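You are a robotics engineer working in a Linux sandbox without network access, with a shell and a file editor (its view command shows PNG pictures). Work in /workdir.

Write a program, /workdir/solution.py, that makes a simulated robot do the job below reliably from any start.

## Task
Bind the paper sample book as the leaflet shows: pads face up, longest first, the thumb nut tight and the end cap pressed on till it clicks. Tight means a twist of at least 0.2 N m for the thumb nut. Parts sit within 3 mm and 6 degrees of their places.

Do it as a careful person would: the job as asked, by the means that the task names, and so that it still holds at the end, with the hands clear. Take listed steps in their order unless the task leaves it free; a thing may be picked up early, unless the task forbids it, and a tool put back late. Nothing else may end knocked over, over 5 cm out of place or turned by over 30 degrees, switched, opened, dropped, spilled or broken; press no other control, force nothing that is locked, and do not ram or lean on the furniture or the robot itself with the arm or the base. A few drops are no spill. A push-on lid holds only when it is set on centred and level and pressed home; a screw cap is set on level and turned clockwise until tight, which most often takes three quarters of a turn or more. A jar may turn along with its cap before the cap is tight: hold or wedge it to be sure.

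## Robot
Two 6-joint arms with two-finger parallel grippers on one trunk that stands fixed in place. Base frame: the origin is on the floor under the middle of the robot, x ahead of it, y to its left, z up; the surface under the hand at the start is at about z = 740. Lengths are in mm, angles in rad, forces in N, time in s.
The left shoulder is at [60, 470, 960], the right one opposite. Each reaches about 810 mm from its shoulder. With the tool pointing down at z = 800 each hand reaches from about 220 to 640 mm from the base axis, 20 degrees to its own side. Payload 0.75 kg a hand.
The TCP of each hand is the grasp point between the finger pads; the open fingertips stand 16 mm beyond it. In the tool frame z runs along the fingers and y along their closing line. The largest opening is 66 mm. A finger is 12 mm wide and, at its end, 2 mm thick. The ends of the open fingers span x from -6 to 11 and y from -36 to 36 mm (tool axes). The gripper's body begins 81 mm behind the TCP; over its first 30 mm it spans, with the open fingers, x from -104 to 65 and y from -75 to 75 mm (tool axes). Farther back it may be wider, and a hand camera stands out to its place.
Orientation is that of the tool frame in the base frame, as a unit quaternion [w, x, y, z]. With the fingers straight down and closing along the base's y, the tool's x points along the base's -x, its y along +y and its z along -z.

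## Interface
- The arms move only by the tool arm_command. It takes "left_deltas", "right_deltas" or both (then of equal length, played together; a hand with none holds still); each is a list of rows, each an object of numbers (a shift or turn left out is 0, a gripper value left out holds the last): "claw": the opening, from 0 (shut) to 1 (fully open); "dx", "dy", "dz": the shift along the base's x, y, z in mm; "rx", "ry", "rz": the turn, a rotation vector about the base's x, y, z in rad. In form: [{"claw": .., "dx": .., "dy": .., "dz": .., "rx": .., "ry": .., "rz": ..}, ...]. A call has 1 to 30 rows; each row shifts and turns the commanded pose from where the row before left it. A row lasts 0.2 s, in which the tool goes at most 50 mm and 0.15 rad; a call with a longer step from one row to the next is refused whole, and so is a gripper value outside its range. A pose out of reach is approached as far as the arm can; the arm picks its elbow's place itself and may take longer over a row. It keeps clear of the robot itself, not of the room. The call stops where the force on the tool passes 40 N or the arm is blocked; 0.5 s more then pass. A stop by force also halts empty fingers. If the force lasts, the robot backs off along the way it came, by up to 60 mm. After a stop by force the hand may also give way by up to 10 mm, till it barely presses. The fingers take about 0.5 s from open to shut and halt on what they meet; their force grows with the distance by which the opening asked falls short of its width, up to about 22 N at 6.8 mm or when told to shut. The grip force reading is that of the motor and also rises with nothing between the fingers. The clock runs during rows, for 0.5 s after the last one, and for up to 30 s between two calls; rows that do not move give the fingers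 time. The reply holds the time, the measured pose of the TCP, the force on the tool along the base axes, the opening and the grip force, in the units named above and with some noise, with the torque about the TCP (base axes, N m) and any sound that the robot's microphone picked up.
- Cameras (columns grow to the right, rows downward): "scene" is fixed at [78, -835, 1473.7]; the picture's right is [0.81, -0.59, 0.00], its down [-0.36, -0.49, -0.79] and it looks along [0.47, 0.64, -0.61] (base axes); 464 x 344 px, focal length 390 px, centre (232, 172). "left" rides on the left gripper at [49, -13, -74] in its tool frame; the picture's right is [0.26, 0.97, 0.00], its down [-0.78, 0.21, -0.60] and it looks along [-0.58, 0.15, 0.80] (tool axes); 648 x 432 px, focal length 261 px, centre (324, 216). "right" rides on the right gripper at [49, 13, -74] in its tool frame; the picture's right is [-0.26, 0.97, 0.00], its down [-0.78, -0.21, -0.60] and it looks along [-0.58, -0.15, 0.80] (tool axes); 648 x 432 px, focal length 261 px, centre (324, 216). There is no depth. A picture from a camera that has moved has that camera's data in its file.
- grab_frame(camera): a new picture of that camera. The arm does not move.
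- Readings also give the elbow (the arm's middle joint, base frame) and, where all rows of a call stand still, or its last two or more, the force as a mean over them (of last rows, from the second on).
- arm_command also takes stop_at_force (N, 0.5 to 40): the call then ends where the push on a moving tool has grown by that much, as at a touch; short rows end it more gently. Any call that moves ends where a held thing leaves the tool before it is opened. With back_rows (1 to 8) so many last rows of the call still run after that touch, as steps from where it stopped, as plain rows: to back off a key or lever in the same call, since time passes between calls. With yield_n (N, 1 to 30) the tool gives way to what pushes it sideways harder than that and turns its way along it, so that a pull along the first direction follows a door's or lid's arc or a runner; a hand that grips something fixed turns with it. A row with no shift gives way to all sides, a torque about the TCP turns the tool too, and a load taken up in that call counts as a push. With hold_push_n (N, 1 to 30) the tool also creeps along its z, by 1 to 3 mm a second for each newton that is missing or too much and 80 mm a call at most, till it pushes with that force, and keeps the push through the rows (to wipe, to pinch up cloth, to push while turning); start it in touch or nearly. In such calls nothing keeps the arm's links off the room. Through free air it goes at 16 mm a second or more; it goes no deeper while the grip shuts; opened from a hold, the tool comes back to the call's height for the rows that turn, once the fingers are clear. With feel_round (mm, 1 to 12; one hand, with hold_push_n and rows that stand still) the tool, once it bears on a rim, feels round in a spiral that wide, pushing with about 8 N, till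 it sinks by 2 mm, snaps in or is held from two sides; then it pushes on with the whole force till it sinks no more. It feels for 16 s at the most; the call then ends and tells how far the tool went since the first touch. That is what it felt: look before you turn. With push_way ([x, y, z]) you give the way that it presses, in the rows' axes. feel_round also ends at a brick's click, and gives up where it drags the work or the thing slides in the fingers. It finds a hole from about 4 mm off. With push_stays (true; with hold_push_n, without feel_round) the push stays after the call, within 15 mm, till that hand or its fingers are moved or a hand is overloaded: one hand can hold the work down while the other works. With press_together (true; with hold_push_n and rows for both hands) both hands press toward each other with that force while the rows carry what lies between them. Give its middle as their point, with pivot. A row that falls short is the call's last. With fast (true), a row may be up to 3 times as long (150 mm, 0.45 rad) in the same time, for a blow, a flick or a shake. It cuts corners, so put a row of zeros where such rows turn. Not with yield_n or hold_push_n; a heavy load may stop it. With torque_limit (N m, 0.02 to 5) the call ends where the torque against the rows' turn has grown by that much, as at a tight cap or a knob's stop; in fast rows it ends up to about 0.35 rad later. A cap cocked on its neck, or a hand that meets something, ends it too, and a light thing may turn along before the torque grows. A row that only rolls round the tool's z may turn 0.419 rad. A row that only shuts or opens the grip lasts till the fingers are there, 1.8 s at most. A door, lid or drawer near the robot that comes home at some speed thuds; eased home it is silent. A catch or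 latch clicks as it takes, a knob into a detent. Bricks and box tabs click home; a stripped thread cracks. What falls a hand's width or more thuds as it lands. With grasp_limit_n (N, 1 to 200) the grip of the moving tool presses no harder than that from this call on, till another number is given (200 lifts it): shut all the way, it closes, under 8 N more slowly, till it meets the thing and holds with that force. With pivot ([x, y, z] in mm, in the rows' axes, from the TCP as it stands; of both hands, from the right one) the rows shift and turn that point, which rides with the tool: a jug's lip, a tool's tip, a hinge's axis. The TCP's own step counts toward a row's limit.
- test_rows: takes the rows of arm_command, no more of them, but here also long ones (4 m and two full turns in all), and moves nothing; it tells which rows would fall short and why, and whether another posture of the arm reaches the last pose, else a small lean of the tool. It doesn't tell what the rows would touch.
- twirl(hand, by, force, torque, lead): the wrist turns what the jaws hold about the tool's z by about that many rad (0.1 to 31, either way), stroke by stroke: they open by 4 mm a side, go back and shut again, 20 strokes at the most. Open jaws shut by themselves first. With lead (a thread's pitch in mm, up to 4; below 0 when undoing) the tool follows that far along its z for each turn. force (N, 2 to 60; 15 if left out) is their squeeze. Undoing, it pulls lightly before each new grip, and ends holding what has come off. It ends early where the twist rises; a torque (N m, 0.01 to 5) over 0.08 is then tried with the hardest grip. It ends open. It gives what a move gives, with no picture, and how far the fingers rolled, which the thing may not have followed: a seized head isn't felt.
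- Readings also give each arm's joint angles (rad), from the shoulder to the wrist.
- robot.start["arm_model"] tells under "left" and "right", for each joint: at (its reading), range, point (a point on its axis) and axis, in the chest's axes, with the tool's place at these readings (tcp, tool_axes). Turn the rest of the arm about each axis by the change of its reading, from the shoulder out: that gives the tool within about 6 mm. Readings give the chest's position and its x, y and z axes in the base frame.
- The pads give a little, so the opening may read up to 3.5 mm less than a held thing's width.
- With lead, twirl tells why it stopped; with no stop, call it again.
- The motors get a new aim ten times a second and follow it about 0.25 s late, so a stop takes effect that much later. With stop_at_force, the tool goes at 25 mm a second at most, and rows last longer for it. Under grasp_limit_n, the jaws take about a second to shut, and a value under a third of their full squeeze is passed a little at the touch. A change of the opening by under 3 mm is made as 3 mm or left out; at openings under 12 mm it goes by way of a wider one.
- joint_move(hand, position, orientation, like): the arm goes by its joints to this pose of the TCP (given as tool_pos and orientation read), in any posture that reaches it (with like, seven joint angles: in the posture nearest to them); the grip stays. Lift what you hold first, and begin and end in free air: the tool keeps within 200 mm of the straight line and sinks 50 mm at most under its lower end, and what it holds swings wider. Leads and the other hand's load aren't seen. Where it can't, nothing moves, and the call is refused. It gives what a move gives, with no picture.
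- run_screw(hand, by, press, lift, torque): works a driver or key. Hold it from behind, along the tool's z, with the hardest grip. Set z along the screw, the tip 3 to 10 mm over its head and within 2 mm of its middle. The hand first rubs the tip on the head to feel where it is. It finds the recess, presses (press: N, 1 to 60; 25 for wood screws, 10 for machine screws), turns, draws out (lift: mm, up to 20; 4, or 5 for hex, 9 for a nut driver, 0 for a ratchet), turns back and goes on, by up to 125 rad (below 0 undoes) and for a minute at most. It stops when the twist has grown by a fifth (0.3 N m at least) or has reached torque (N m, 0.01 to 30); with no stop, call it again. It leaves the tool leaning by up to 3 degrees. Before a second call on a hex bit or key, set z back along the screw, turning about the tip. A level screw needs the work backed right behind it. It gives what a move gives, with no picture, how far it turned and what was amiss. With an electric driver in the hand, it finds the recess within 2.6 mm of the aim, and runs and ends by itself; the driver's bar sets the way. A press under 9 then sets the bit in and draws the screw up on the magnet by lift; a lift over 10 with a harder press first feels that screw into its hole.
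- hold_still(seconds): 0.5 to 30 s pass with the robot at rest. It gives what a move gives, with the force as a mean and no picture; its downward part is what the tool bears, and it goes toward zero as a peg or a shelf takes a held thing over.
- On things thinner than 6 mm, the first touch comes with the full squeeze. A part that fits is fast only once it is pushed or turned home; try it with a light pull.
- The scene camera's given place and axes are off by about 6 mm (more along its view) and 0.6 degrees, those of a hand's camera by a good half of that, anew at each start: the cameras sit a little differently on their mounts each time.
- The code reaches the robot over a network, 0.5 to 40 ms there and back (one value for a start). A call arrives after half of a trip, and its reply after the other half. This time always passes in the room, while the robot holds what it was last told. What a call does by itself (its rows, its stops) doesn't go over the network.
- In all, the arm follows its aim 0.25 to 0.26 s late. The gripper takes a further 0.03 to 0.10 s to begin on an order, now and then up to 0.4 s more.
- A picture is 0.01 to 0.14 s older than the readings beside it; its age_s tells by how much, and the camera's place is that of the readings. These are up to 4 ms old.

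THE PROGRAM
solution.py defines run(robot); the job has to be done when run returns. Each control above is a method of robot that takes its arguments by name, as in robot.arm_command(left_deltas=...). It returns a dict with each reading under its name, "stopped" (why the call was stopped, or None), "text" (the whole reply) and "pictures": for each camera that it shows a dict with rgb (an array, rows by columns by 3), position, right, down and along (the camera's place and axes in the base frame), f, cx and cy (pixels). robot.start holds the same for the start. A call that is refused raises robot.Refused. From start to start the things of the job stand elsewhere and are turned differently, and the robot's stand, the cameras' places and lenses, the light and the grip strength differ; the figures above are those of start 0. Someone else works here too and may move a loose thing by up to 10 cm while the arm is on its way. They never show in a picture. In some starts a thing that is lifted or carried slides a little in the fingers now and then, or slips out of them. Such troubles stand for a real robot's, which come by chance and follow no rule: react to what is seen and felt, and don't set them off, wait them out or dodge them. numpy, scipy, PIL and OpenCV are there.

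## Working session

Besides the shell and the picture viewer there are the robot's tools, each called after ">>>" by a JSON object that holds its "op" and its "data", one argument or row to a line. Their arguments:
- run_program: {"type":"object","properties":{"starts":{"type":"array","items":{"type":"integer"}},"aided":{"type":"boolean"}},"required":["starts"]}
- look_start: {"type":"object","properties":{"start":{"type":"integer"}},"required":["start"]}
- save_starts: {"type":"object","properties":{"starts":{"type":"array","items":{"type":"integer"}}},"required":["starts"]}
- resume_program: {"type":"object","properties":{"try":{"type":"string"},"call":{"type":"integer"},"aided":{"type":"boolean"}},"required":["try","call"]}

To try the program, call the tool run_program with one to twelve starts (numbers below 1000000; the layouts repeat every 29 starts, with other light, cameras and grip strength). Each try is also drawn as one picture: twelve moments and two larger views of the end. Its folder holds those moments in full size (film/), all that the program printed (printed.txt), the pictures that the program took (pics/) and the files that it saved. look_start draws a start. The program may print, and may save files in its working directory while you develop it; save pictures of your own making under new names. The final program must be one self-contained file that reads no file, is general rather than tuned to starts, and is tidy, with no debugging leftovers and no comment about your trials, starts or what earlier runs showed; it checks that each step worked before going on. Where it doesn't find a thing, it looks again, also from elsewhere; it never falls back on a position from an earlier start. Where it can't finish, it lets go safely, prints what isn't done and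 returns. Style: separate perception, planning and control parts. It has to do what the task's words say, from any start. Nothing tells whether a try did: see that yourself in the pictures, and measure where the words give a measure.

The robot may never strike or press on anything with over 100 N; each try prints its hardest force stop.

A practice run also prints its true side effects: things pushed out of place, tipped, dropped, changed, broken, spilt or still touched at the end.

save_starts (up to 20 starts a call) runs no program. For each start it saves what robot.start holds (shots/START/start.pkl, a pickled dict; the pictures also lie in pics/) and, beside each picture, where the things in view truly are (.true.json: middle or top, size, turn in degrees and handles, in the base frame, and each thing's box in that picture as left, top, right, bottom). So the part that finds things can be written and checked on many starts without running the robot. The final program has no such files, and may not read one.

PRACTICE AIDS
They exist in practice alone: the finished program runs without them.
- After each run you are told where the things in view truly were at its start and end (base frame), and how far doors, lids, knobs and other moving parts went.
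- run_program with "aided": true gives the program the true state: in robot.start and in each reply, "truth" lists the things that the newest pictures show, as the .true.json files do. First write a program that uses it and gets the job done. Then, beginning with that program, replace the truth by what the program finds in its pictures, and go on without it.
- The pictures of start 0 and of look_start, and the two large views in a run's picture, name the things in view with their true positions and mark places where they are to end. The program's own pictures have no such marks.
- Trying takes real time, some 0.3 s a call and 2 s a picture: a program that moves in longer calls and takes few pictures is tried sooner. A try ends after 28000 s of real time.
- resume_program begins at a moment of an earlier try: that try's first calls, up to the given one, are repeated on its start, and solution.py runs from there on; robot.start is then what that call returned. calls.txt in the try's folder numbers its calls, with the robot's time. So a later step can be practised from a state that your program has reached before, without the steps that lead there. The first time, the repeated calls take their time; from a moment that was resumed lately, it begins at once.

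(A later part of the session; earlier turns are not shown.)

```bash
cd /workdir; cat src/p50_planning.py
```

```text
# =============================================================================
# Planning: grasps, clearance, routes for the parts, and places to look from.
# =============================================================================

FULL_OPENING = 66.0
DOWN = pose(np.diag([-1.0, 1.0, -1.0]))  # fingers straight down, the camera toward -x
TIP_CORNERS = np.array([[7.7, 0.0, 15.8], [-2.5, 0.0, 15.0]])
HAND_BODY = np.array([[-104.0, -75.0, -220.0], [65.0, 75.0, -81.0]])
CAMERA_BODY = np.array([[45.0, -40.0, -81.0], [72.0, 40.0, -68.0]])
HAND_CORNERS = np.array([[0.0, 75, -81], [0, -75, -81], [55, 0, -65], [-104, 0, -111], [-28, 0, -81], [0, 0, 0]])
TRUNK = (192.0, 866.0)  # the robot keeps its hands ahead of this x while they are below this z
HOVER = 45.0
NUT_GRIP = 20.5  # height of the TCP over the nut's underside as it is turned


@dataclass(eq=False)
class Grasp:
    tool: np.ndarray  # in the part's frame
    width: float
    cost: float
    binding: bool  # whether the part can go on the posts in this grasp
    up: np.ndarray  # the part's direction that has to point up

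    @property
    def opening(self):
        return min(FULL_OPENING, self.width + 18.0)


def grasps_for(part):
    """Edge grasps: the tool leans about its closing line, away from the camera's side if positive."""
    body, (long, wide, thick), middle = part.body, part.size, part.body.middle[2]
    if body.round:
        holds = [(0.0, turn, wide, True) for turn in np.arange(24) * np.pi / 12]
    else:
        spots = [3.0, POST_PITCH / 2] + ([25.0] if part is PLATE else [body.middle[0], body.high[0] - 14.0])
        holds = [(x, turn, wide, x in spots[:2]) for x in spots for turn in (0.0, np.pi)]
        holds += [(body.middle[0], turn, long, False) for turn in (-np.pi / 2, np.pi / 2) if long < 60.0]
    quarters = range(4) if body.round else (0, 2) if part.labelled else (0,)  # by which the part may have tumbled
    grasps = []
    for (x, turn, width, binding), quarter, lean in product(holds, quarters, np.arange(-0.8, 0.7, 0.2).round(1)):
        if quarter:
            depth, cost, binding = min(4.0, thick / 2 - 0.3), 2.0 * (0.8 - abs(lean)), False
        else:
            depth = middle - (max(2.0, body.low[2] - 0.5) if body.round else 0.3)
            cost = 2.0 * (lean - 0.2 * (not body.round)) ** 2 + abs(x - body.middle[0]) / 60.0
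            binding &= lean == 0.0 if body.round else abs(lean) < 0.5
        stance = shift(x, 0.0, middle) @ spin(2, turn) @ spin(1, quarter * np.pi / 2)
        aslant = spin(1, lean) @ DOWN @ shift(0.0 if body.round else -FINGERTIP[0])
        back = (-depth - carry(aslant, TIP_CORNERS)[:, 2].min()) / np.cos(lean)
        grasps.append(Grasp(stance @ aslant @ shift(z=-back), width, cost, binding, stance[:3, 2]))
    return grasps


def strain(chain, tools, reserve=14.0):
    """How near tool poses come to the arm's limits and singularities; infinite beyond them."""
    q, spare = chain.solve(tools)
    corners = HAND_CORNERS @ np.swapaxes(tools[..., :3, :3], -1, -2) + tools[..., None, :3, 3]
    apart = np.minimum((corners[..., ::2] - TRUNK).max(axis=-1).min(axis=-1),
                       length(tools[..., :2, 3] - chain.base[:2, 3]) - 215.0)
    room = np.minimum(q - chain.limits[:, 0], chain.limits[:, 1] - q)
    room[..., 4] = np.minimum(room[..., 4], q[..., 4] - 0.2)
    cost = (np.exp(-np.maximum(room, 0.0) / 0.15).sum(axis=-1) + np.exp(-np.maximum(spare, 0.0) / 30.0)
            + np.exp(-np.maximum(apart, 0.0) / 15.0) + 0.2 * q[..., 3] ** 2)
    return np.where((room.min(axis=-1) > 0.025) & (spare > reserve) & (apart > 0.0) & (np.abs(q[..., 3]) < 2.0), cost, np.inf)


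def clearance(tools, opening, points, shut=None, load=None):
    """Least distance from the hand at these poses to the points, the table and the leaflet at its back.

    The fingers count from their opening to shut; load is a held part and its pose in the tool frame.
    """
    tools = tools.reshape(-1, 4, 4)
    corners = np.array(list(product(*HAND_BODY.T)) + list(product(*CAMERA_BODY.T)))
    if load:
        corners = np.vstack([corners, carry(load[1], np.array(list(product(*zip(load[0].body.low, load[0].body.high)))))])
    corners = corners @ tools[:, :3, :3].transpose(0, 2, 1) + tools[:, None, :3, 3]
    height = corners[..., 2] - TABLE
    least = np.minimum(height, 0.8 * (735.0 + 0.7 * height - corners[..., 0])).min(axis=1)
    if len(points) == 0:
        return least

    def outside(box, spots):
        return np.maximum(box[0] - spots, spots - box[1]).max(axis=-1)

    seen = (points.astype(np.float32) - tools[:, None, :3, 3]) @ tools[:, :3, :3]
    x, y, back = seen[..., 0], np.abs(seen[..., 1]), FINGERTIP[2] - seen[..., 2]
    inner = np.reshape(opening if shut is None else shut, (-1, 1)) / 2
    outer = np.reshape(opening, (-1, 1)) / 2 + 3.0
    fingers = np.max([-back, -3.0 - 0.36 * back - x, x - 8.0 - 0.2 * back, inner - y, y - outer - 0.43 * back], axis=0)
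    gaps = [fingers, outside(HAND_BODY, seen), outside(CAMERA_BODY, seen)]
    if load:
        gaps.append(load[0].body.outside(carry(inverse(load[1]), seen)))
    return np.minimum(least, np.min(gaps, axis=(0, 2)))


def backed(tools, distance):
    return tools @ shift(z=-distance)


def sight(target, turn, lean, distance, angle=0.3):
    """A tool pose whose camera has the target at a distance, and at an angle from the fingers' direction."""
    ahead = np.array([49.0 - distance * np.sin(angle), 0.0, -75.0 + distance * np.cos(angle)])
    return shift(*target) @ spin(2, turn) @ spin(1, lean) @ DOWN @ shift(*-ahead)


def release_height(part, grip=None):
    """A part is let go just over its seat, with the fingertips clear of that and the hand clear of the tall post."""
    tips = 0.0 if grip is None else carry(inverse(grip), TIP_CORNERS)[:, 2].min()
    return max(SEATS[part] + 1.5, 8.0) + max(0.0, -tips)


@dataclass
class Route:
    hand: str
    grasp: Grasp
    cost: float
    spot: np.ndarray = None  # where the part is put down on its way; None if it goes to the posts


@dataclass
class Pull:
    hand: str
    tool: np.ndarray  # with the fingertips on the part's top
    step: np.ndarray
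    blocker: Thing  # what has to be taken out of the way first, if anything


class Planner:
    def __init__(self, world, eyes):
        self.world, self.eyes = world, eyes
        self.grasps = {part: grasps_for(part) for part in PARTS + [POST]}
        self.setbacks = {}  # part: grasps that have failed on it where it lies

    def obstacles(self, without=(), near=None, within=260.0):
        places = [(thing, T) for thing, T in self.eyes.places() if thing not in without]
        points = np.vstack([carry(T, solid.skin()) for thing, T in places for solid in thing.solids] + [np.zeros((0, 3))])
        return points if near is None else points[length(points[:, :2] - near[:2]) < within]

    def pick_costs(self, hand, part, T, points=None):
        """What each of a part's grasps costs a hand where the part lies at T, among obstacles if those are given."""
        chain, grasps = self.world.chain(hand), self.grasps[part]
        held = np.array([grasp.tool for grasp in grasps])
        tools = T @ held
        costs = strain(chain, tools) + 0.3 * strain(chain, backed(tools, HOVER), 6.0) + [grasp.cost for grasp in grasps]
        upward = np.array([grasp.up for grasp in grasps]) @ T[2, :3]
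        costs[upward < upward.max() - 0.02] = np.inf
        for failed in self.setbacks.get(part, []):
            costs += 2.0 * (np.abs(held[:, :3, 1] @ failed.tool[:3, 1]) > 0.9) + [grasp is failed for grasp in grasps]
        fit = np.flatnonzero(np.isfinite(costs))
        if len(fit) and points is not None:
            tools = tools[fit]
            openings, widths = np.array([[grasps[k].opening, grasps[k].width] for k in fit]).T
            foot = carry(T, part.hull())[:, 2].min()
            room = clearance(tools, openings, points if foot > REST - 6.0 else np.vstack([points, self.eyes.rails]), widths)
            tips = (tools[:, 2, :3] @ TIP_CORNERS.T).min(axis=1) + tools[:, 2, 3] - np.abs(tools[:, 2, 1]) * openings / 2
            sunk = np.maximum(0.0, min(TABLE, foot) - tips)
            costs[fit] += np.where((room > 1.0) & (sunk < 2.6), 4.0 * np.exp(-np.abs(room) / 4.0) + 1.5 * sunk, np.inf)
        return costs

    def bind_costs(self, hand, part, stand):
        """What it costs a hand to bring a part down the posts in each of its grasps."""
        chain, grasps = self.world.chain(hand), self.grasps[part]
        held = np.array([grasp.tool for grasp in grasps])
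        costs = np.where([grasp.binding for grasp in grasps], 0.0, np.inf)
        for height in (release_height(part), TALL_POST + 25.0):
            if part.body.round:
                costs += strain(chain, self.upright(hand, carry(stand, height * UP) + held[0, 2, 3] * UP, 0.0))
            else:
                costs += strain(chain, stand @ shift(z=height) @ held)
        if not part.body.round:
            costs += 1.5 * (held[:, 0, 0] > 0)  # the tall post is best seen on the camera's side
            costs += (held @ np.r_[FINGERTIP, 1.0])[:, 0] / 8.0  # a touch on the post tilts a part that is held far from it
        return costs

    def upright(self, hand, point, roll):
        """The tool straight down at a point, with its last joint at the given angle."""
        T = shift(*point) @ DOWN
        return T @ spin(2, roll - self.world.chain(hand).solve(T)[0][5])

    def can_bind(self, hand, stand):
        return all(np.isfinite(self.bind_costs(hand, part, stand)).any() for part in (SLABS[0], PLATE, NUT))

    def route(self, part, hands, to_posts=True, favoured=None):
        """The cheapest way for one of the hands to take a part to the posts, or else to a handier spot."""
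        stand, T, grasps = self.world.poses[STAND], self.world.poses[part], self.grasps[part]
        bonus = [2.0 * (grasp is favoured) for grasp in grasps]
        picks = {hand: self.pick_costs(hand, part, T, self.obstacles([part], T[:3, 3])) - bonus for hand in hands}
        routes = []
        for hand in hands if to_posts else ():
            costs = picks[hand] + self.bind_costs(hand, part, stand)
            routes.append(Route(hand, grasps[costs.argmin()], costs.min()))
        if all(route.cost > 12.0 for route in routes):
            spots, spot_costs = self.spots(part, T)
            for hand in hands:
                for k in np.argsort(picks[hand])[:40]:
                    if 8.0 + picks[hand][k] < min([route.cost for route in routes] + [np.inf]) and len(spots):
                        cost, spot = self.landing(hand, part, inverse(grasps[k].tool), spots, spot_costs)
                        routes.append(Route(hand, grasps[k], 8.0 + picks[hand][k] + cost, spot))
        return min((route for route in routes if np.isfinite(route.cost)), key=lambda route: route.cost, default=None)

    def aside(self, arm):
        """Where to let go of the held part, as it now sits in the fingers; None if there is no room."""
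        spots, costs = self.spots(arm.held, arm.tool())
        return self.landing(arm.hand, arm.held, arm.grip, spots, np.minimum(costs, 30.0))[1]

    def landing(self, hand, part, grip, spots, spot_costs):
        """The cost and the pose in which a hand best lets a part go on one of the spots.

        Where the hand cannot set it level, it stands tipped about the closing line and falls the rest.
        """
        hull, points, held = part.hull(), self.obstacles([part]), inverse(grip)
        steps = 9 if part.body.round else 6
        for tip in sorted(0.2 * np.arange(-steps, steps + 1), key=abs):
            turn = pose(rotation(tip * grip[1, :3]))
            foot = hull[carry(turn, hull)[:, 2].argmin()]
            tipped = shift(*foot[:2]) @ turn @ shift(*-foot)
            tool = shift(z=TABLE) @ tipped @ held
            lift = max(0.0, TABLE - carry(tool, TIP_CORNERS)[:, 2].min(), 8.0 - clearance(tool, FULL_OPENING, [])[0])
            if lift < 5.0:
                poses = spots @ shift(z=lift) @ tipped
                costs = spot_costs + strain(self.world.chain(hand), poses @ held) + 4.0 * abs(tip) + lift / 3.0
                for k in np.argsort(costs)[:10]:
                    if np.isfinite(costs[k]) and clearance(poses[k] @ held, FULL_OPENING, points)[0] > 4.0:
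                        return costs[k], poses[k]
        return np.inf, None

    def spots(self, part, near):
        """Free places on the table from which a hand can bind the part, and their costs."""
        body = part.body
        yaws = np.arange(12) * np.pi / 6
        spots = np.array([level(x, y, TABLE, yaw) for x in np.arange(260.0, 520.0, 24.0)
                          for y in np.arange(-480.0, 481.0, 24.0) for yaw in yaws]) @ shift(-body.middle[0])
        outline = body.skin()[::3] @ spots[:, :3, :3].transpose(0, 2, 1) + spots[:, None, :3, 3]
        room = self.eyes.floor.room(outline, self.obstacles([part])).min(axis=1)
        spots, room = spots[room > 18.0], room[room > 18.0]
        costs = np.full(len(spots), np.inf)
        if STAND not in self.world.poses:
            return spots, costs
        for hand in self.world.nominal:
            bind = self.bind_costs(hand, part, self.world.poses[STAND])
            bind = np.minimum(bind, bind.min() + 9.0)  # in another grasp the hand has to move it once more
            for k in np.argsort(bind)[:1 if body.round else None]:
                if np.isfinite(bind[k]):
                    grasp = self.grasps[part][k]
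                    costs = np.minimum(costs, bind[k] + grasp.cost + strain(self.world.chain(hand), spots @ grasp.tool, 20.0))
        costs += 4.0 * np.exp(-(room - 22.0) / 15.0) + length(spots[:, :2, 3] - near[:2, 3]) / 500.0
        costs += 3.0 * np.exp(-(length(spots[:, :2, 3] - self.world.poses[STAND][:2, 3]) - 60.0) / 30.0)
        return spots, costs

    def fingertips_on(self, part):
        """A hand and its pose with the fingertips on a part's top, if one reaches there."""
        T = self.world.poses[part]
        top = carry(T, part.body.middle + part.size[2] / 2 * UP)
        hand = min(self.world.nominal, key=lambda h: length(top - self.world.nominal[h].base[:3, 3]))
        chain = self.world.chain(hand)
        outward = np.arctan2(*(top - chain.base[:3, 3])[1::-1])
        leans, turns = np.array(list(product(np.arange(-0.9, 0.0, 0.1), np.arange(-2, 4) * np.pi / 6))).T
        tools = shift(*top) @ spin(2, outward + turns) @ spin(1, leans) @ DOWN @ shift(*-TIP_CORNERS[0])
        costs = (3.0 * strain(chain, tools, 6.0) + strain(chain, shift(z=25.0) @ tools, 3.0) - leans + 0.5 * np.abs(turns)
                 + np.exp(-clearance(tools, 20.0, self.obstacles([part], top)) / 3.0))
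        return (hand, tools[costs.argmin()]) if np.isfinite(costs.min()) else None

    def pull(self, part, staying=()):
        """For a part that no hand can take where it lies: how to slide it to where one can."""
        T, touch = self.world.poses[part], self.fingertips_on(part)
        middle, rim = carry(T, part.body.middle), carry(T, part.body.rim[::3])
        on_rest = rim[:, 2].min() > REST - 6.0
        ways = unit(T[:3, 1] * [[1, 1, 0], [-1, -1, 0]]) if on_rest else circle(12)
        loose = {other: carry(P, other.body.skin()) for other, P in self.world.poses.items()
                 if other not in (part, STAND, *staying)}

        def gaps(step, points):
            return part.body.outside(carry(inverse(T), points - step) * [1, 1, 0])

        options = []
        for cleared, way in product(([], list(loose)), ways) if touch else ():
            points, cost = self.obstacles([part, *cleared], middle, 320.0), 4.0 * bool(cleared)
            for step in np.arange(8.0, 140.0, 8.0)[:, None] * way:
                if (gaps(step, points) < np.minimum(6.0, gaps(0.0, points))).any():
                    break
                swept = (rim + step)[gaps(-step, rim) > 10.0]
                cost += 0.15 + (0.0 if on_rest else 0.3 * (self.eyes.floor.room(swept, points) < 3.0).sum())
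                both = [self.pick_costs(touch[0], part, shift(*step - short * way) @ T, points).min() for short in (0.0, 7.0)]
                options.append((cost + max(both), step, cleared))
        cost, step, cleared = min(options, key=lambda option: option[0], default=(np.inf, None, []))
        blocker = min(cleared, key=lambda other: min(gaps(k * step, loose[other]).min() for k in (0.5, 1.0)), default=None)
        return Pull(*touch, step, blocker) if np.isfinite(cost) else None

    def drag(self):
        """For a stand out of reach: a hand, its grasp on a post, the shift to make, and where the stand ends."""
        stand = self.world.poses[STAND]
        loose = self.obstacles([STAND, *self.eyes.bound], stand[:3, 3], 400.0)
        outline = STAND.body.rim[::4]
        options = []
        for x, way in product((0.0, POST_PITCH), circle(24)):
            T, cost = stand, 0.0
            for step in range(1, 30):
                tail = carry(T, np.array([x + 120.0, 0.0, 0.0]))
                post = carry(stand, np.array([x, 0.0, 0.0])) + 8.0 * step * way
                T = level(*post, np.arctan2(*(tail - post)[1::-1])) @ shift(-x)
                spots = carry(T, outline)
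                swept = spots[STAND.body.outside(carry(inverse(stand), spots)) > 12.0]
                cost += 0.1 + 0.03 * (self.eyes.floor.room(swept, loose) < 3.0).sum()
                if min(length(T[:2, 3] - chain.base[:2, 3]) for chain in self.world.nominal.values()) < 548.0:
                    options.append((cost + abs(wrap(heading(T) - heading(stand))), x, 8.0 * step * way, T))
                    break
        stack = max([20.0] + [T[2, 3] + part.size[2] + 3.0 for part, T in self.eyes.bound.items()])
        for _, x, step, T in sorted(options, key=lambda option: option[0])[:20]:
            if x > 0.0 and stack > SHORT_POST - 15.0:
                continue
            post, choices = stand @ shift(x, 0.0, stack), []
            for hand in self.world.nominal:
                costs = self.pick_costs(hand, POST, post, self.obstacles()) + self.pick_costs(hand, POST, shift(*step) @ post)
                costs -= [3.0 * abs((post @ grasp.tool)[:3, 1] @ unit(step)) for grasp in self.grasps[POST]]  # a jaw pushes it
                choices.append((costs.min(), hand, self.grasps[POST][costs.argmin()]))
            cost, hand, grasp = min(choices, key=lambda choice: choice[0])
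            if np.isfinite(cost):
                return hand, post @ grasp.tool, step, T
        return None

    def lifted(self, arm):
        """The tool pose that has a part just taken up in free air, off the posts if it hung on them."""
        tool, stand = arm.tool(), self.world.poses[STAND]
        posts = carry(inverse(tool @ arm.grip) @ stand, np.array([[0.0, 0.0, 0.0], [POST_PITCH, 0.0, 0.0]]))
        posts[:, 2] = 0.0
        if arm.held.body.outside(posts).min() < 0.0:
            return shift(z=stand[2, 3] + TALL_POST + 20.0 - (tool @ arm.grip)[2, 3]) @ tool
        for inward in (0.0, 6.0, 12.0):
            lifted = shift(*inward * unit(arm.chain.base[:2, 3] - tool[:2, 3]), 35.0) @ tool
            if np.isfinite(strain(arm.chain, lifted)):
                break
        return lifted

    @staticmethod
    def raised(chain, tool, z, spare=6.0):
        """A tool pose lifted to a height, and drawn in as far as it must be to stay within reach."""
        T = shift(z=z - tool[2, 3]) @ tool
        T[:2, 3] += unit(chain.base[:2, 3] - T[:2, 3]) * max(0.0, spare - chain.solve(T)[1])
        return T

    def path(self, arm, goal):
        """Postures by which an arm gets to a goal posture without touching anything."""
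        chain, points = arm.chain, self.obstacles([arm.held])
        load = arm.held and (arm.held, arm.grip)

        def room(a, b):
            count = int(np.abs(b - a).max() / 0.07) + 2
            tools = np.array([chain.tool(q) for q in np.linspace(a, b, count)])
            return clearance(tools, arm.opening, points, load=load).min()

        def high(q, z):
            T = chain.tool(q)
            if T[2, 3] > z - 10.0:
                return q
            up = chain.solve(self.raised(chain, T, z, 20.0))[0]
            return up if np.abs(up - q)[[3, 5]].max() < 0.8 else np.r_[up[:3], q[3:]]

        wanted = min(25.0, room(arm.q, arm.q) - 3.0, room(goal, goal) - 3.0)
        for z in (0.0, 840.0, 890.0, 930.0, 970.0, 1020.0):
            first, last = high(arm.q, z), high(goal, z)
            for way in ([first, goal], [last, goal], [first, last, goal]):
                way = [b for a, b in zip([arm.q] + way, way) if a is not b]
                if all(room(a, b) >= wanted for a, b in zip([arm.q] + way, way)):
                    return way
        return way

    def views(self, arm, thing, near, tools=None, wide=False):
        """Tool poses from which a hand sees a thing well, the best and nearest to the pose near first."""
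        chain, T = arm.chain, self.world.poses[thing]
        if tools is None:
            target = carry(T, np.array([14.0, 0.0, 50.0]) if thing is STAND else thing.body.middle)
            if near is not None and length(near[:2, 3] - target[:2]) < 90.0:
                target[:2] = (target[:2] + near[:2, 3]) / 2
            tools = np.array([sight(target, turn, lean, distance) for turn in np.arange(12) * np.pi / 6
                              for lean in (0.3, 0.0, -0.3) for distance in ((260.0, 330.0) if wide else (150.0, 200.0, 280.0))])
            tools = tools if near is None or wide else np.vstack([[backed(near, HOVER)], tools])
        q = arm.q if near is None else chain.solve(near)[0]
        costs = 0.1 * strain(chain, tools) + 0.1 * length((chain.solve(tools)[0] - q) * [2, 2, 2, 1, 1, 1])
        load = arm.held and (arm.held, arm.grip)
        points = self.obstacles([arm.held], T[:3, 3], 400.0)
        view, rated = self.eyes.view(arm), []
        for k in np.argsort(costs)[:30]:
            if np.isfinite(costs[k]) and clearance(tools[k], arm.opening, points, load=load)[0] > 14.0:
                view.camera = tools[k] @ self.world.mounts[arm.hand]
                rated.append((costs[k] + view.doubt(self.eyes.look_of(thing), T, self.eyes.screens(thing, arm, tools[k])), k))
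        return [tools[k] for _, k in sorted(rated)]

    def sweep(self, shifted=0.0, busy=()):
        """Hands and tool poses from which the whole table is seen, strip by strip; busy hands are the last choice."""
        rows = (300.0, 400.0, 500.0, 600.0, 700.0)
        for usual, y, xs in (("left", 230.0, rows), ("right", -110.0, rows[::-1]), ("right", -460.0, rows)):
            for x in xs:
                target = np.array([x + shifted, y + shifted, TABLE])
                tools = np.array([sight(target, shifted / 150.0, lean, 410.0, 0.2) for lean in np.arange(0.2, -0.7, -0.1)])
                for hand in sorted(self.world.nominal, key=lambda hand: (hand in busy, hand != usual)):
                    costs = strain(self.world.chain(hand), tools) + 0.15 * np.arange(len(tools))
                    if np.isfinite(costs.min()):
                        yield hand, tools[costs.argmin()]
                        break
```

```bash
cd /workdir; cat src/p60_control.py; cat dev/trace.py; cat dev/sm.py; cat dev/nn.sh
```

```text
# =============================================================================
# Control: one soft arm, moved to true poses with its joints' friction made up for.
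# =============================================================================

ROW_TIME = 0.2
# Per joint: how far the command lies beyond the joint at rest, and the half width of its friction band.
FRICTION = np.array([[0.0, 2.5], [-20.0, 18.0], [-5.0, 4.5], [0.0, 3.0], [-3.0, 3.5], [0.0, 3.0]]) * 1e-3
SLIP = np.array([1.5, 2.0, 3.5, 3.0, 3.5, 3.0]) * 1e-3  # how far from that a joint may come to rest


class Dropped(Exception):
    """The held part has left the fingers."""


class Arm:
    def __init__(self, robot, hand, world):
        self.robot, self.hand, self.world = robot, hand, world
        self.nominal = world.nominal[hand]
        self.held, self.grip = None, None  # the part in the fingers and its pose in the tool frame
        self.heard = ""
        self.lag = FRICTION.copy()
        self.lag_doubt = np.array([np.diag(d) ** 2 for d in ([2, 1], [8, 4], [4, 1.5], [2, 1], [3, 1], [2, 1])]) * 1e-6
        self.read(robot.start)
        self.command = self.nominal.tool(self.q)
        self.synced = False  # whether the robot's commanded pose is known to be that
        self.swaying = False

    def read(self, reply):
        """Takes as joint angles those that best agree with both the read angles and the read tool pose."""
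        w, x, y, z = reply[self.hand + "_orientation"]
        read = pose(Rotation.from_quat([x, y, z, w]).as_matrix(), reply[self.hand + "_tool_pos"])
        q = self.nominal.angles(reply[self.hand + "_joint angles"])
        weights = np.repeat([1 / 0.15, 1 / 0.0007], 3)
        A = np.vstack([self.nominal.jacobian(q) * weights[:, None], np.eye(6) / 0.0006])
        b = np.r_[difference(read, self.nominal.tool(q)) * weights, np.zeros(6)]
        self.q = q + np.linalg.lstsq(A, b, rcond=None)[0]
        self.opening = reply[self.hand + "_grip_width"]
        self.reply = reply
        self.heard += str(reply.get("heard", ""))

    def take(self, reply, guided=False):
        """Takes in the reply to a motion, which the robot may have guided by force; tells whether it ran through."""
        self.read(reply)
        if reply["stopped"] or guided:
            self.command, self.synced = self.nominal.tool(self.q), False
        if self.held and self.opening < min(self.held.size[:2]) - 8.0:
            raise Dropped(self)
        return not reply["stopped"]

    @property
    def chain(self):
        return self.world.chain(self.hand)

    def tool(self):
        return self.chain.tool(self.q)

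    def aim(self, q, way):
        return q + self.lag[:, 0] + way * self.lag[:, 1]

    def learn(self, aim, way):
        """Updates the friction model from where a free move has ended."""
        for j, doubt in enumerate(self.lag_doubt):
            doubt += np.diag([0.0005, 0.0]) ** 2
            if way[j]:
                h = np.array([1.0, way[j]])
                variance = h @ doubt @ h + SLIP[j] ** 2
                surprise = np.clip(aim[j] - self.q[j] - h @ self.lag[j], -3.0 * variance ** 0.5, 3.0 * variance ** 0.5)
                gain = doubt @ h / variance
                self.lag[j] += gain * surprise
                doubt -= np.outer(gain, h @ doubt)
        self.lag[:, 1] = np.clip(self.lag[:, 1], 0.4 * FRICTION[:, 1], 2.0 * FRICTION[:, 1])

    def swing(self, q, splits=2):
        """Goes by the joints to a posture; this also sets the commanded pose anew."""
        way = np.where(np.abs(q - self.q) > 0.02, np.sign(q - self.q), 0.0)
        way[1] = -1.0 * way.any()  # the shoulder may end on either side of its friction: rather too high than too low
        aim = np.clip(self.aim(q, way), *self.nominal.limits.T)
        command, far = self.nominal.tool(aim), np.abs(q - self.q)[1:3].sum()
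        x, y, z, w = Rotation.from_matrix(command[:3, :3]).as_quat().tolist()
        try:
            reply = self.robot.joint_move(hand=self.hand, position=command[:3, 3].tolist(), orientation=[w, x, y, z],
                                          like=self.nominal.reading(aim))
        except self.robot.Refused:
            return splits > 0 and self.swing((self.q + q) / 2, splits - 1) and self.swing(q, splits - 1)
        self.command, self.synced, self.swaying = command, True, True
        self.lag_doubt[:, 0, 0] += (0.5 * SLIP) ** 2
        self.lag_doubt[1] += (0.015 * far) ** 2 * np.array([[1.0, -0.7], [-0.7, 1.0]])
        return self.take(reply)

    def come_to_rest(self):
        if self.swaying:
            self.swaying = False
            self.take(self.robot.hold_still(seconds=0.5))

    def relax(self, push=0.0):
        """Takes the load off the joints' friction, but for a share of it by which the shoulder pushes down."""
        self.follow([self.q], False, push * np.eye(6)[1])

    def move(self, goal, speed=80.0, free=True):
        """Moves the tool along a straight line; free tells that it should touch nothing."""
        chain, start = self.chain, self.tool()
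        gap = difference(goal, start)
        count = int(max(length(gap[:3]), 200.0 * length(gap[3:])) / (speed * ROW_TIME)) + 1
        self.follow([chain.solve(blend(start, goal, (k + 1) / count))[0] for k in range(count)], free)
        return difference(self.tool(), goal)

    def turn(self, turns, speed=30.0, free=True):
        """Turns some joints and leaves the others to their friction, which is the finest way to move."""
        count = int(length(self.chain.jacobian(self.q)[:3] @ turns) / (speed * ROW_TIME)) + 1
        self.follow(list(np.linspace(self.q, self.q + turns, count + 1)[1:]), free)

    def roll(self, angle, step=0.14, **options):
        """Turns the last joint's command on, and no other; tells whether nothing stopped it."""
        step = step if self.synced else min(step, 0.14)
        count = int(abs(angle) / step) + 1
        row = dict(zip(("rx", "ry", "rz"), (self.command[:3, 2] * angle / count).tolist()))
        self.command = self.command @ spin(2, angle)
        return self.send([row] * count + [{"dz": 0.0}], **options)

    def twist(self):
        """The torque with which what is held resists a clockwise turn."""
        return -np.dot(self.reply[self.hand + "_ft_torque"], self.nominal.tool(self.q)[:3, 2])

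    def press(self, force):
        """Pushes along the fingers for a while."""
        self.send([{"dz": 0.0}] * 12, hold_push_n=force)

    def feel_round(self):
        """Feels in a small spiral for the place where what is held sinks."""
        self.send([{"dz": 0.0}] * 3, hold_push_n=8.0, feel_round=4.0, push_way=[0.0, 0.0, -1.0])

    def lower(self, drop, speed=20.0):
        """Lowers the tool by the shoulder alone."""
        self.turn(np.eye(6)[1] * -drop / self.chain.jacobian(self.q)[2, 1], speed, free=False)

    def turns_to(self, goal, point):
        """Turns of the shoulder and the wrist that put a point of the tool, and its roll, as at a goal pose."""
        chain, q, joints = self.chain, self.q.copy(), [1, 3, 4, 5]
        for _ in range(3):
            tool, J = chain.tool(q), chain.jacobian(q)
            J[:3] += np.cross(J[3:].T, tool[:3, :3] @ point).T
            miss = np.r_[carry(goal, point) - carry(tool, point), difference(goal, tool)[5]]
            q[joints] += np.linalg.solve(J[[0, 1, 2, 5]][:, joints], miss)
        return q - self.q

    def follow(self, postures, free, sense=0.0):
        """Goes through postures, one a row; sense tells which way joints that stay are to push."""
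        if not self.synced:
            self.swing(self.q, 0)
        steps = np.diff([self.q] + postures, axis=0)
        ways = np.where(np.abs(steps) > 3e-4 / len(steps), np.sign(steps), sense)
        aims = [self.aim(self.q, 0.8 * ways[0])] + [self.aim(q, way) for q, way in zip(postures, ways)]
        rows = []
        for aim in aims:
            command = self.nominal.tool(aim)
            step = difference(command, self.command)
            parts = int(max(length(step[:3]) / 49.0, length(step[3:]) / 0.148)) + 1
            rows += [dict(zip(("dx", "dy", "dz", "rx", "ry", "rz"), (step / parts).tolist()))] * parts
            self.command = command
        ended = self.send(rows + [{"dz": 0.0}])
        if ended and free and self.synced and self.nominal.solve(self.command)[1] > 20.0:
            self.learn(aims[-1], ways[-1])

    def send(self, rows, **options):
        """Plays rows; tells whether all of them ran."""
        self.swaying = False
        return all(self.take(self.robot.arm_command(**{self.hand + "_deltas": rows[first:first + 30]}, **options),
                             "hold_push_n" in options) for first in range(0, len(rows), 30))

    def set_opening(self, opening):
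        for _ in range(2):  # fingertips that rub on something may halt the call, which then eases the arm
            if self.send([{"claw": float(np.clip(opening / FULL_OPENING, 0.0, 1.0))}]):
                break


# ---- development only ----
import pickle as _pickle, time as _time, functools as _ft, traceback as _tb
np.set_printoptions(precision=2,suppress=True,linewidth=200)
class Recorder:
    def __init__(s,robot):
        s._r=robot; s.start=robot.start; s.Refused=robot.Refused; s.log=[('start',{},robot.start,0.)]; s.t=0; s.notes=[]; s.moves=[]; s.seen={}
    def __getattr__(s,name):
        f=getattr(s._r,name)
        def call(**kw):
            try: r=f(**kw)
            except s.Refused as e:
                s.log.append((name,kw,'refused: '+str(e),0)); note('REFUSED',name,str(e)[:150]); raise
            s.log.append((name,kw,r,_time.process_time())); s.t=r.get('time_s',s.t)
            ex=[l for l in r.get('text','').split('\n') if l and not l.startswith(('left','right','chest','time','stops so','truth'))]
            if ex and name!='grab_frame': note('!',name,*ex)
            for t in r.get('truth',[]):
                c=np.r_[t['centre'],t['yaw'],t['tilt']];n=t['name']
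                if not any(k in n for k in('sample','cover','clamp p','thumb','end cap')): continue
                o=s.seen.get(n);s.seen[n]=c
                if o is not None and (np.abs(c-o)>[1.5,1.5,1.5,2.5,2.5]).any(): note('T',n.split()[0] if 'stand' not in n else 'stand',o,'->',c)
            return r
        return call
_R=None;_depth=[0]
def note(*a):
    _R.notes.append(f"{_R.t:6.1f} #{len(_R.log)-1:<4d}"+' '*_depth[0]+' '.join(_f(x) for x in a))
def _f(x):
    if isinstance(x,Thing): return x.name.split()[0]
    if isinstance(x,Arm): return x.hand[0].upper()
    if isinstance(x,Route): return f"route[{x.hand} c{x.cost:.1f} {_g(x.grasp)} {'' if x.spot is None else _f(x.spot)}]"
    if isinstance(x,Grasp): return _g(x)
    if isinstance(x,Pull): return f'pull[{x.hand} {_f(x.tool)} {x.step} {_f(x.blocker)}]'
    if isinstance(x,Sighting): return f"sh{x.share:.2f} sc{x.score:.2f} sp{x.spill:.2f} mk{x.marks:.2f}"
    if isinstance(x,Picture): return 'pic'
    if isinstance(x,np.ndarray) and x.shape==(4,4): return f"({x[0,3]:.1f},{x[1,3]:.1f},{x[2,3]:.1f} y{np.degrees(heading(x)):.1f} s{np.degrees(min(slope(x),np.pi-slope(x))):.1f})"
    if isinstance(x,float): return f"{x:.2f}"
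    if isinstance(x,(list,tuple)): return '['+' '.join(_f(y) for y in x[:5])+']'
    return str(x)
def _g(g):
    d=-g.tool[:3,2];return f"x{g.tool[0,3]:.0f} lean{np.degrees(np.arcsin(g.tool[2,0])):.0f} turn{np.degrees(np.arctan2(-g.tool[0,1],g.tool[1,1])):.0f} w{g.width:.0f}"
def _wrap(cls,name,after=None,enter=True):
    f=getattr(cls,name,None)
    if f is None: return
    def g(self,*a,**k):
        if enter: note('>',name,*a)
        _depth[0]+=1
        try: r=f(self,*a,**k)
        finally: _depth[0]-=1
        x=after(self,r,*a,**k) if after else [r]
        if x is not None and (after or r is not None): note('<',name,*x)
        return r
    setattr(cls,name,g)
_D=np.array([1,1,1,57.3,57.3,57.3])
for _n in 'bind sweep inspect drag_stand haul pull approach pick recover put_down aim thread check_seat press_on set_aside turn_over restore_stand tighten withdraw'.split(): _wrap(Binder,_n)
_wrap(Binder,'line_up',lambda s,r,arm,*a,**k:[difference(s.offset(arm),np.eye(4))*_D],False)
_wrap(Binder,'reached',lambda s,r,arm,h,*a,**k:[h,r,difference(s.offset(arm),np.eye(4))*_D if arm.held else ''],False)
_tn=Arm.turn
def _tn2(s,turns,*a,**k):
    q=s.q;_tn(s,turns,*a,**k);note('turn',(turns*1e3).round(1),'err',((s.q-q-turns)*1e3).round(1),s.chain.jacobian(q)[:3]@(s.q-q-turns))
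Arm.turn=_tn2
import io as _io,os as _os
class _P(_pickle.Pickler):
    def persistent_id(s,o):
        if isinstance(o,Thing): return 'T'+o.name
        if isinstance(o,Recorder): return 'R'
        if isinstance(o,Planner): return 'P'
        if isinstance(o,type) and globals().get(o.__name__) is o and o.__module__==World.__module__: return 'C'+o.__name__
class _U(_pickle.Unpickler):
    def persistent_load(s,i): return _R if i=='R' else None if i=='P' else globals()[i[1:]] if i[0]=='C' else {t.name:t for t in THINGS+[POST]}[i[1:]]
    def find_class(s,m,n): return globals()[n] if n in('World','Arm','Eyes','Chain','Floor','Route','Grasp') else super().find_class(m,n)
def checkpoint(B,name):
    b=_io.BytesIO();_P(b).dump(dict(vars(B)));import zlib;open(f'cp_{name}.pkl','wb').write(zlib.compress(b.getvalue(),1));note('checkpoint',name)
def restore(path):
    B=Binder.__new__(Binder);vars(B).update(_U(_io.BytesIO(__import__('zlib').decompress(open(path,'rb').read()))).load());B.planner=Planner(B.world,B.eyes);return B
_bd=Binder.bind
def _bd2(s,part):
    if part not in s.eyes.bound: checkpoint(s,part.name.split()[0])
    return _bd(s,part)
Binder.bind=_bd2
_wrap(World,'observe',lambda s,r,hand,th,g:[hand[0],th,g,s.poses[th]],False)
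_wrap(Arm,'set_opening',lambda s,r,o:[s,float(o),s.opening] if o==0 else None,False)
_wrap(Arm,'move',lambda s,r,goal,*a,**k:[s,goal,r*_D,s.reply[s.hand+'_force']],False)
_mg=Eyes.measure_grip
def _mg2(s,arm,pic,*a,**k):
    g0=arm.grip;r=_mg(s,arm,pic,*a,**k);note('grip',r,difference(inverse(g0)@arm.grip,np.eye(4))*_D,'tip',carry(inverse(arm.grip),FINGERTIP));return r
Eyes.measure_grip=_mg2
_ln=Arm.learn
def _ln2(s,aim,way):
    _R.moves.append((s.hand,len(_R.log)-1,s._before,aim,way,s.q,s.lag.copy()));_ln(s,aim,way)
Arm.learn=_ln2
_fo=Arm.follow
def _fo2(s,*a,**k):
    s._before=s.q;return _fo(s,*a,**k)
Arm.follow=_fo2
_wrap(Planner,'pull',None,False);_wrap(Arm,'feel_round');_wrap(Eyes,'on_stand',lambda s,r,arm,pic,part,*a:[part,None if r is None else difference(r,np.eye(4))*_D],False)
_wrap(Arm,'roll',lambda s,r,a,*x,**k:[float(a),r,s.q[5],s.twist(),s.opening],False)
_wrap(Arm,'press',lambda s,r,f:[f,s.tool(),s.reply[s.hand+'_force'],s.heard],False)
_ft0=Picture.fit
def _ft2(s,thing,*a):
    r=_ft0(s,thing,*a)
    if _VERBOSE and r: note('  fit',thing,r,r.pose)
    return r
_VERBOSE=False
Picture.fit=_ft2
_run=run
def run(robot):
    global _R
    _R=Recorder(robot)
    try: _run(_R)
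    except Exception: note(_tb.format_exc());print(_tb.format_exc()[-600:])
    finally:
        open('notes.txt','w').write('\n'.join(_R.notes)+'\n')
        _pickle.dump(_R.seen,open('seen.pkl','wb'));_pickle.dump(_R.log,open('log.pkl','wb'));_pickle.dump(_R.moves,open('moves.pkl','wb'));print('cpu',round(_time.process_time()))
"""summary of runs: verdict from the truth, retries and anomalies"""
import sys,re,glob,pickle,numpy as np,os
np.set_printoptions(precision=1,suppress=True,linewidth=200)
ORD='white pink yellow blue green orange purple cream red cover clamp thumb end'.split()
LEN=[168,157,146,135,124,113,102,91,80,70,56]
def verdict(d):
    last=pickle.load(open(d+'/seen.pkl','rb')) if os.path.exists(d+'/seen.pkl') else None
    if not last: return '?'
    g={('stand' if 'stand' in k else k.split()[0]):v for k,v in last.items()};S=g['stand'];a=np.radians(S[3]);R=np.array([[np.cos(a),np.sin(a)],[-np.sin(a),np.cos(a)]]);bad=[]
    Z=[757.5+7*k for k in range(9)]+[819.5,825,835,853];X=[l/2-14 for l in LEN]+[0,0]
    for n,x,z in zip(ORD,X,Z):
        if n not in g: bad.append(n+'?');continue
        p=g[n];e=np.r_[R@(p[:2]-S[:2])+[70.2-x,0],p[2]-z];y=(p[3]-S[3]+180)%360-180
        if n=='clamp': y=(y+90)%180-90
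        if n in('thumb','end'): y=0
        if np.abs(e).max()>2.6 or abs(y)>4 or p[4]>4 or (n=='end' and p[2]>853): bad.append(f'{n}{e}y{y}t{p[4]}')
    return 'OK' if not bad else 'BAD '+' '.join(bad[:3])+(' ...' if len(bad)>3 else '')
for pat in sys.argv[1:]:
  for d in sorted(glob.glob(f'/workdir/runs/{pat}*'),key=lambda d:(d.split('/')[-1][:3],int(d.split('start')[1]))):
    N=open(d+'/notes.txt').read().split('\n');part=None;ev=[];cnt={}
    for l in N:
        m=re.match(r'\s*([\d.]+) #(\d+) *(.*)',l)
        if not m:
            if 'Error' in l: ev.append(l)
            continue
        i,t=m.group(2),m.group(3)
        def add(x): ev.append(f'{part}#{i}:{x}')
        if t.startswith('> bind'): part=t.split()[2][:3];picks=0
        if t.startswith('> pick'):
            picks+=1
            if picks>2: add('pick%d'%picks)
        if t.startswith('< reached') and 'False' in t: add('miss'+t.split()[2][:2])
        if t.startswith(('> sweep','> pull','> drag','> feel','> set_aside','> turn_over','> restore','> recover')) and part: add(t.split()[1])
        if t.startswith('< aim False') or t.startswith('< check_seat False'): add(t.split()[1]+'F')
        if t.startswith('grip False'): add('gripF')
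        if t.startswith('grip True'):
            v=np.array(re.search(r'\[(.*?)\]',t).group(1).split(),float)
            if np.abs(v[:3]).max()>3.0 or np.abs(v[3:]).max()>4: add(f'slid{np.abs(v[:3]).max():.0f}mm{np.abs(v[3:]).max():.0f}deg')
        if t.startswith('!') and not any(k in t for k in('snap','torque grew','since the first')): add(t[2:90].replace('arm_command','').replace('the commanded pose is now the measured one',''))
        if t.startswith('T '):
            n=t.split()[1];o,c=[np.array(x.split(),float) for x in re.findall(r'\[(.*?)\]',t)]
            if (n[:3]!=part and np.abs(o-c)[:3].max()>6 and (n=='stand' or c[2]<757 and o[2]<757 and n!='white')) or (c[4]>30 and o[4]<=30 and c[2]<775): add(f'T {n}{o}->{c}')
    print(d.split('/')[-1],N[-2].split()[0],verdict(d),open(d+'/printed.txt').read().strip().replace('\n',' | ')[-200:]);print('    ','; '.join(ev[:40]))
#!/bin/bash
# nn.sh run from to [grep -v pattern]
awk -v a=$2 -v b=$3 '{n=substr($2,2)+0} (n>=a && n<=b)' /workdir/runs/$1/notes.txt | grep -v -E "${4:-XXXX}" | sed 's/  */ /g; s/^ *[0-9.]* //' | cut -c1-170
```

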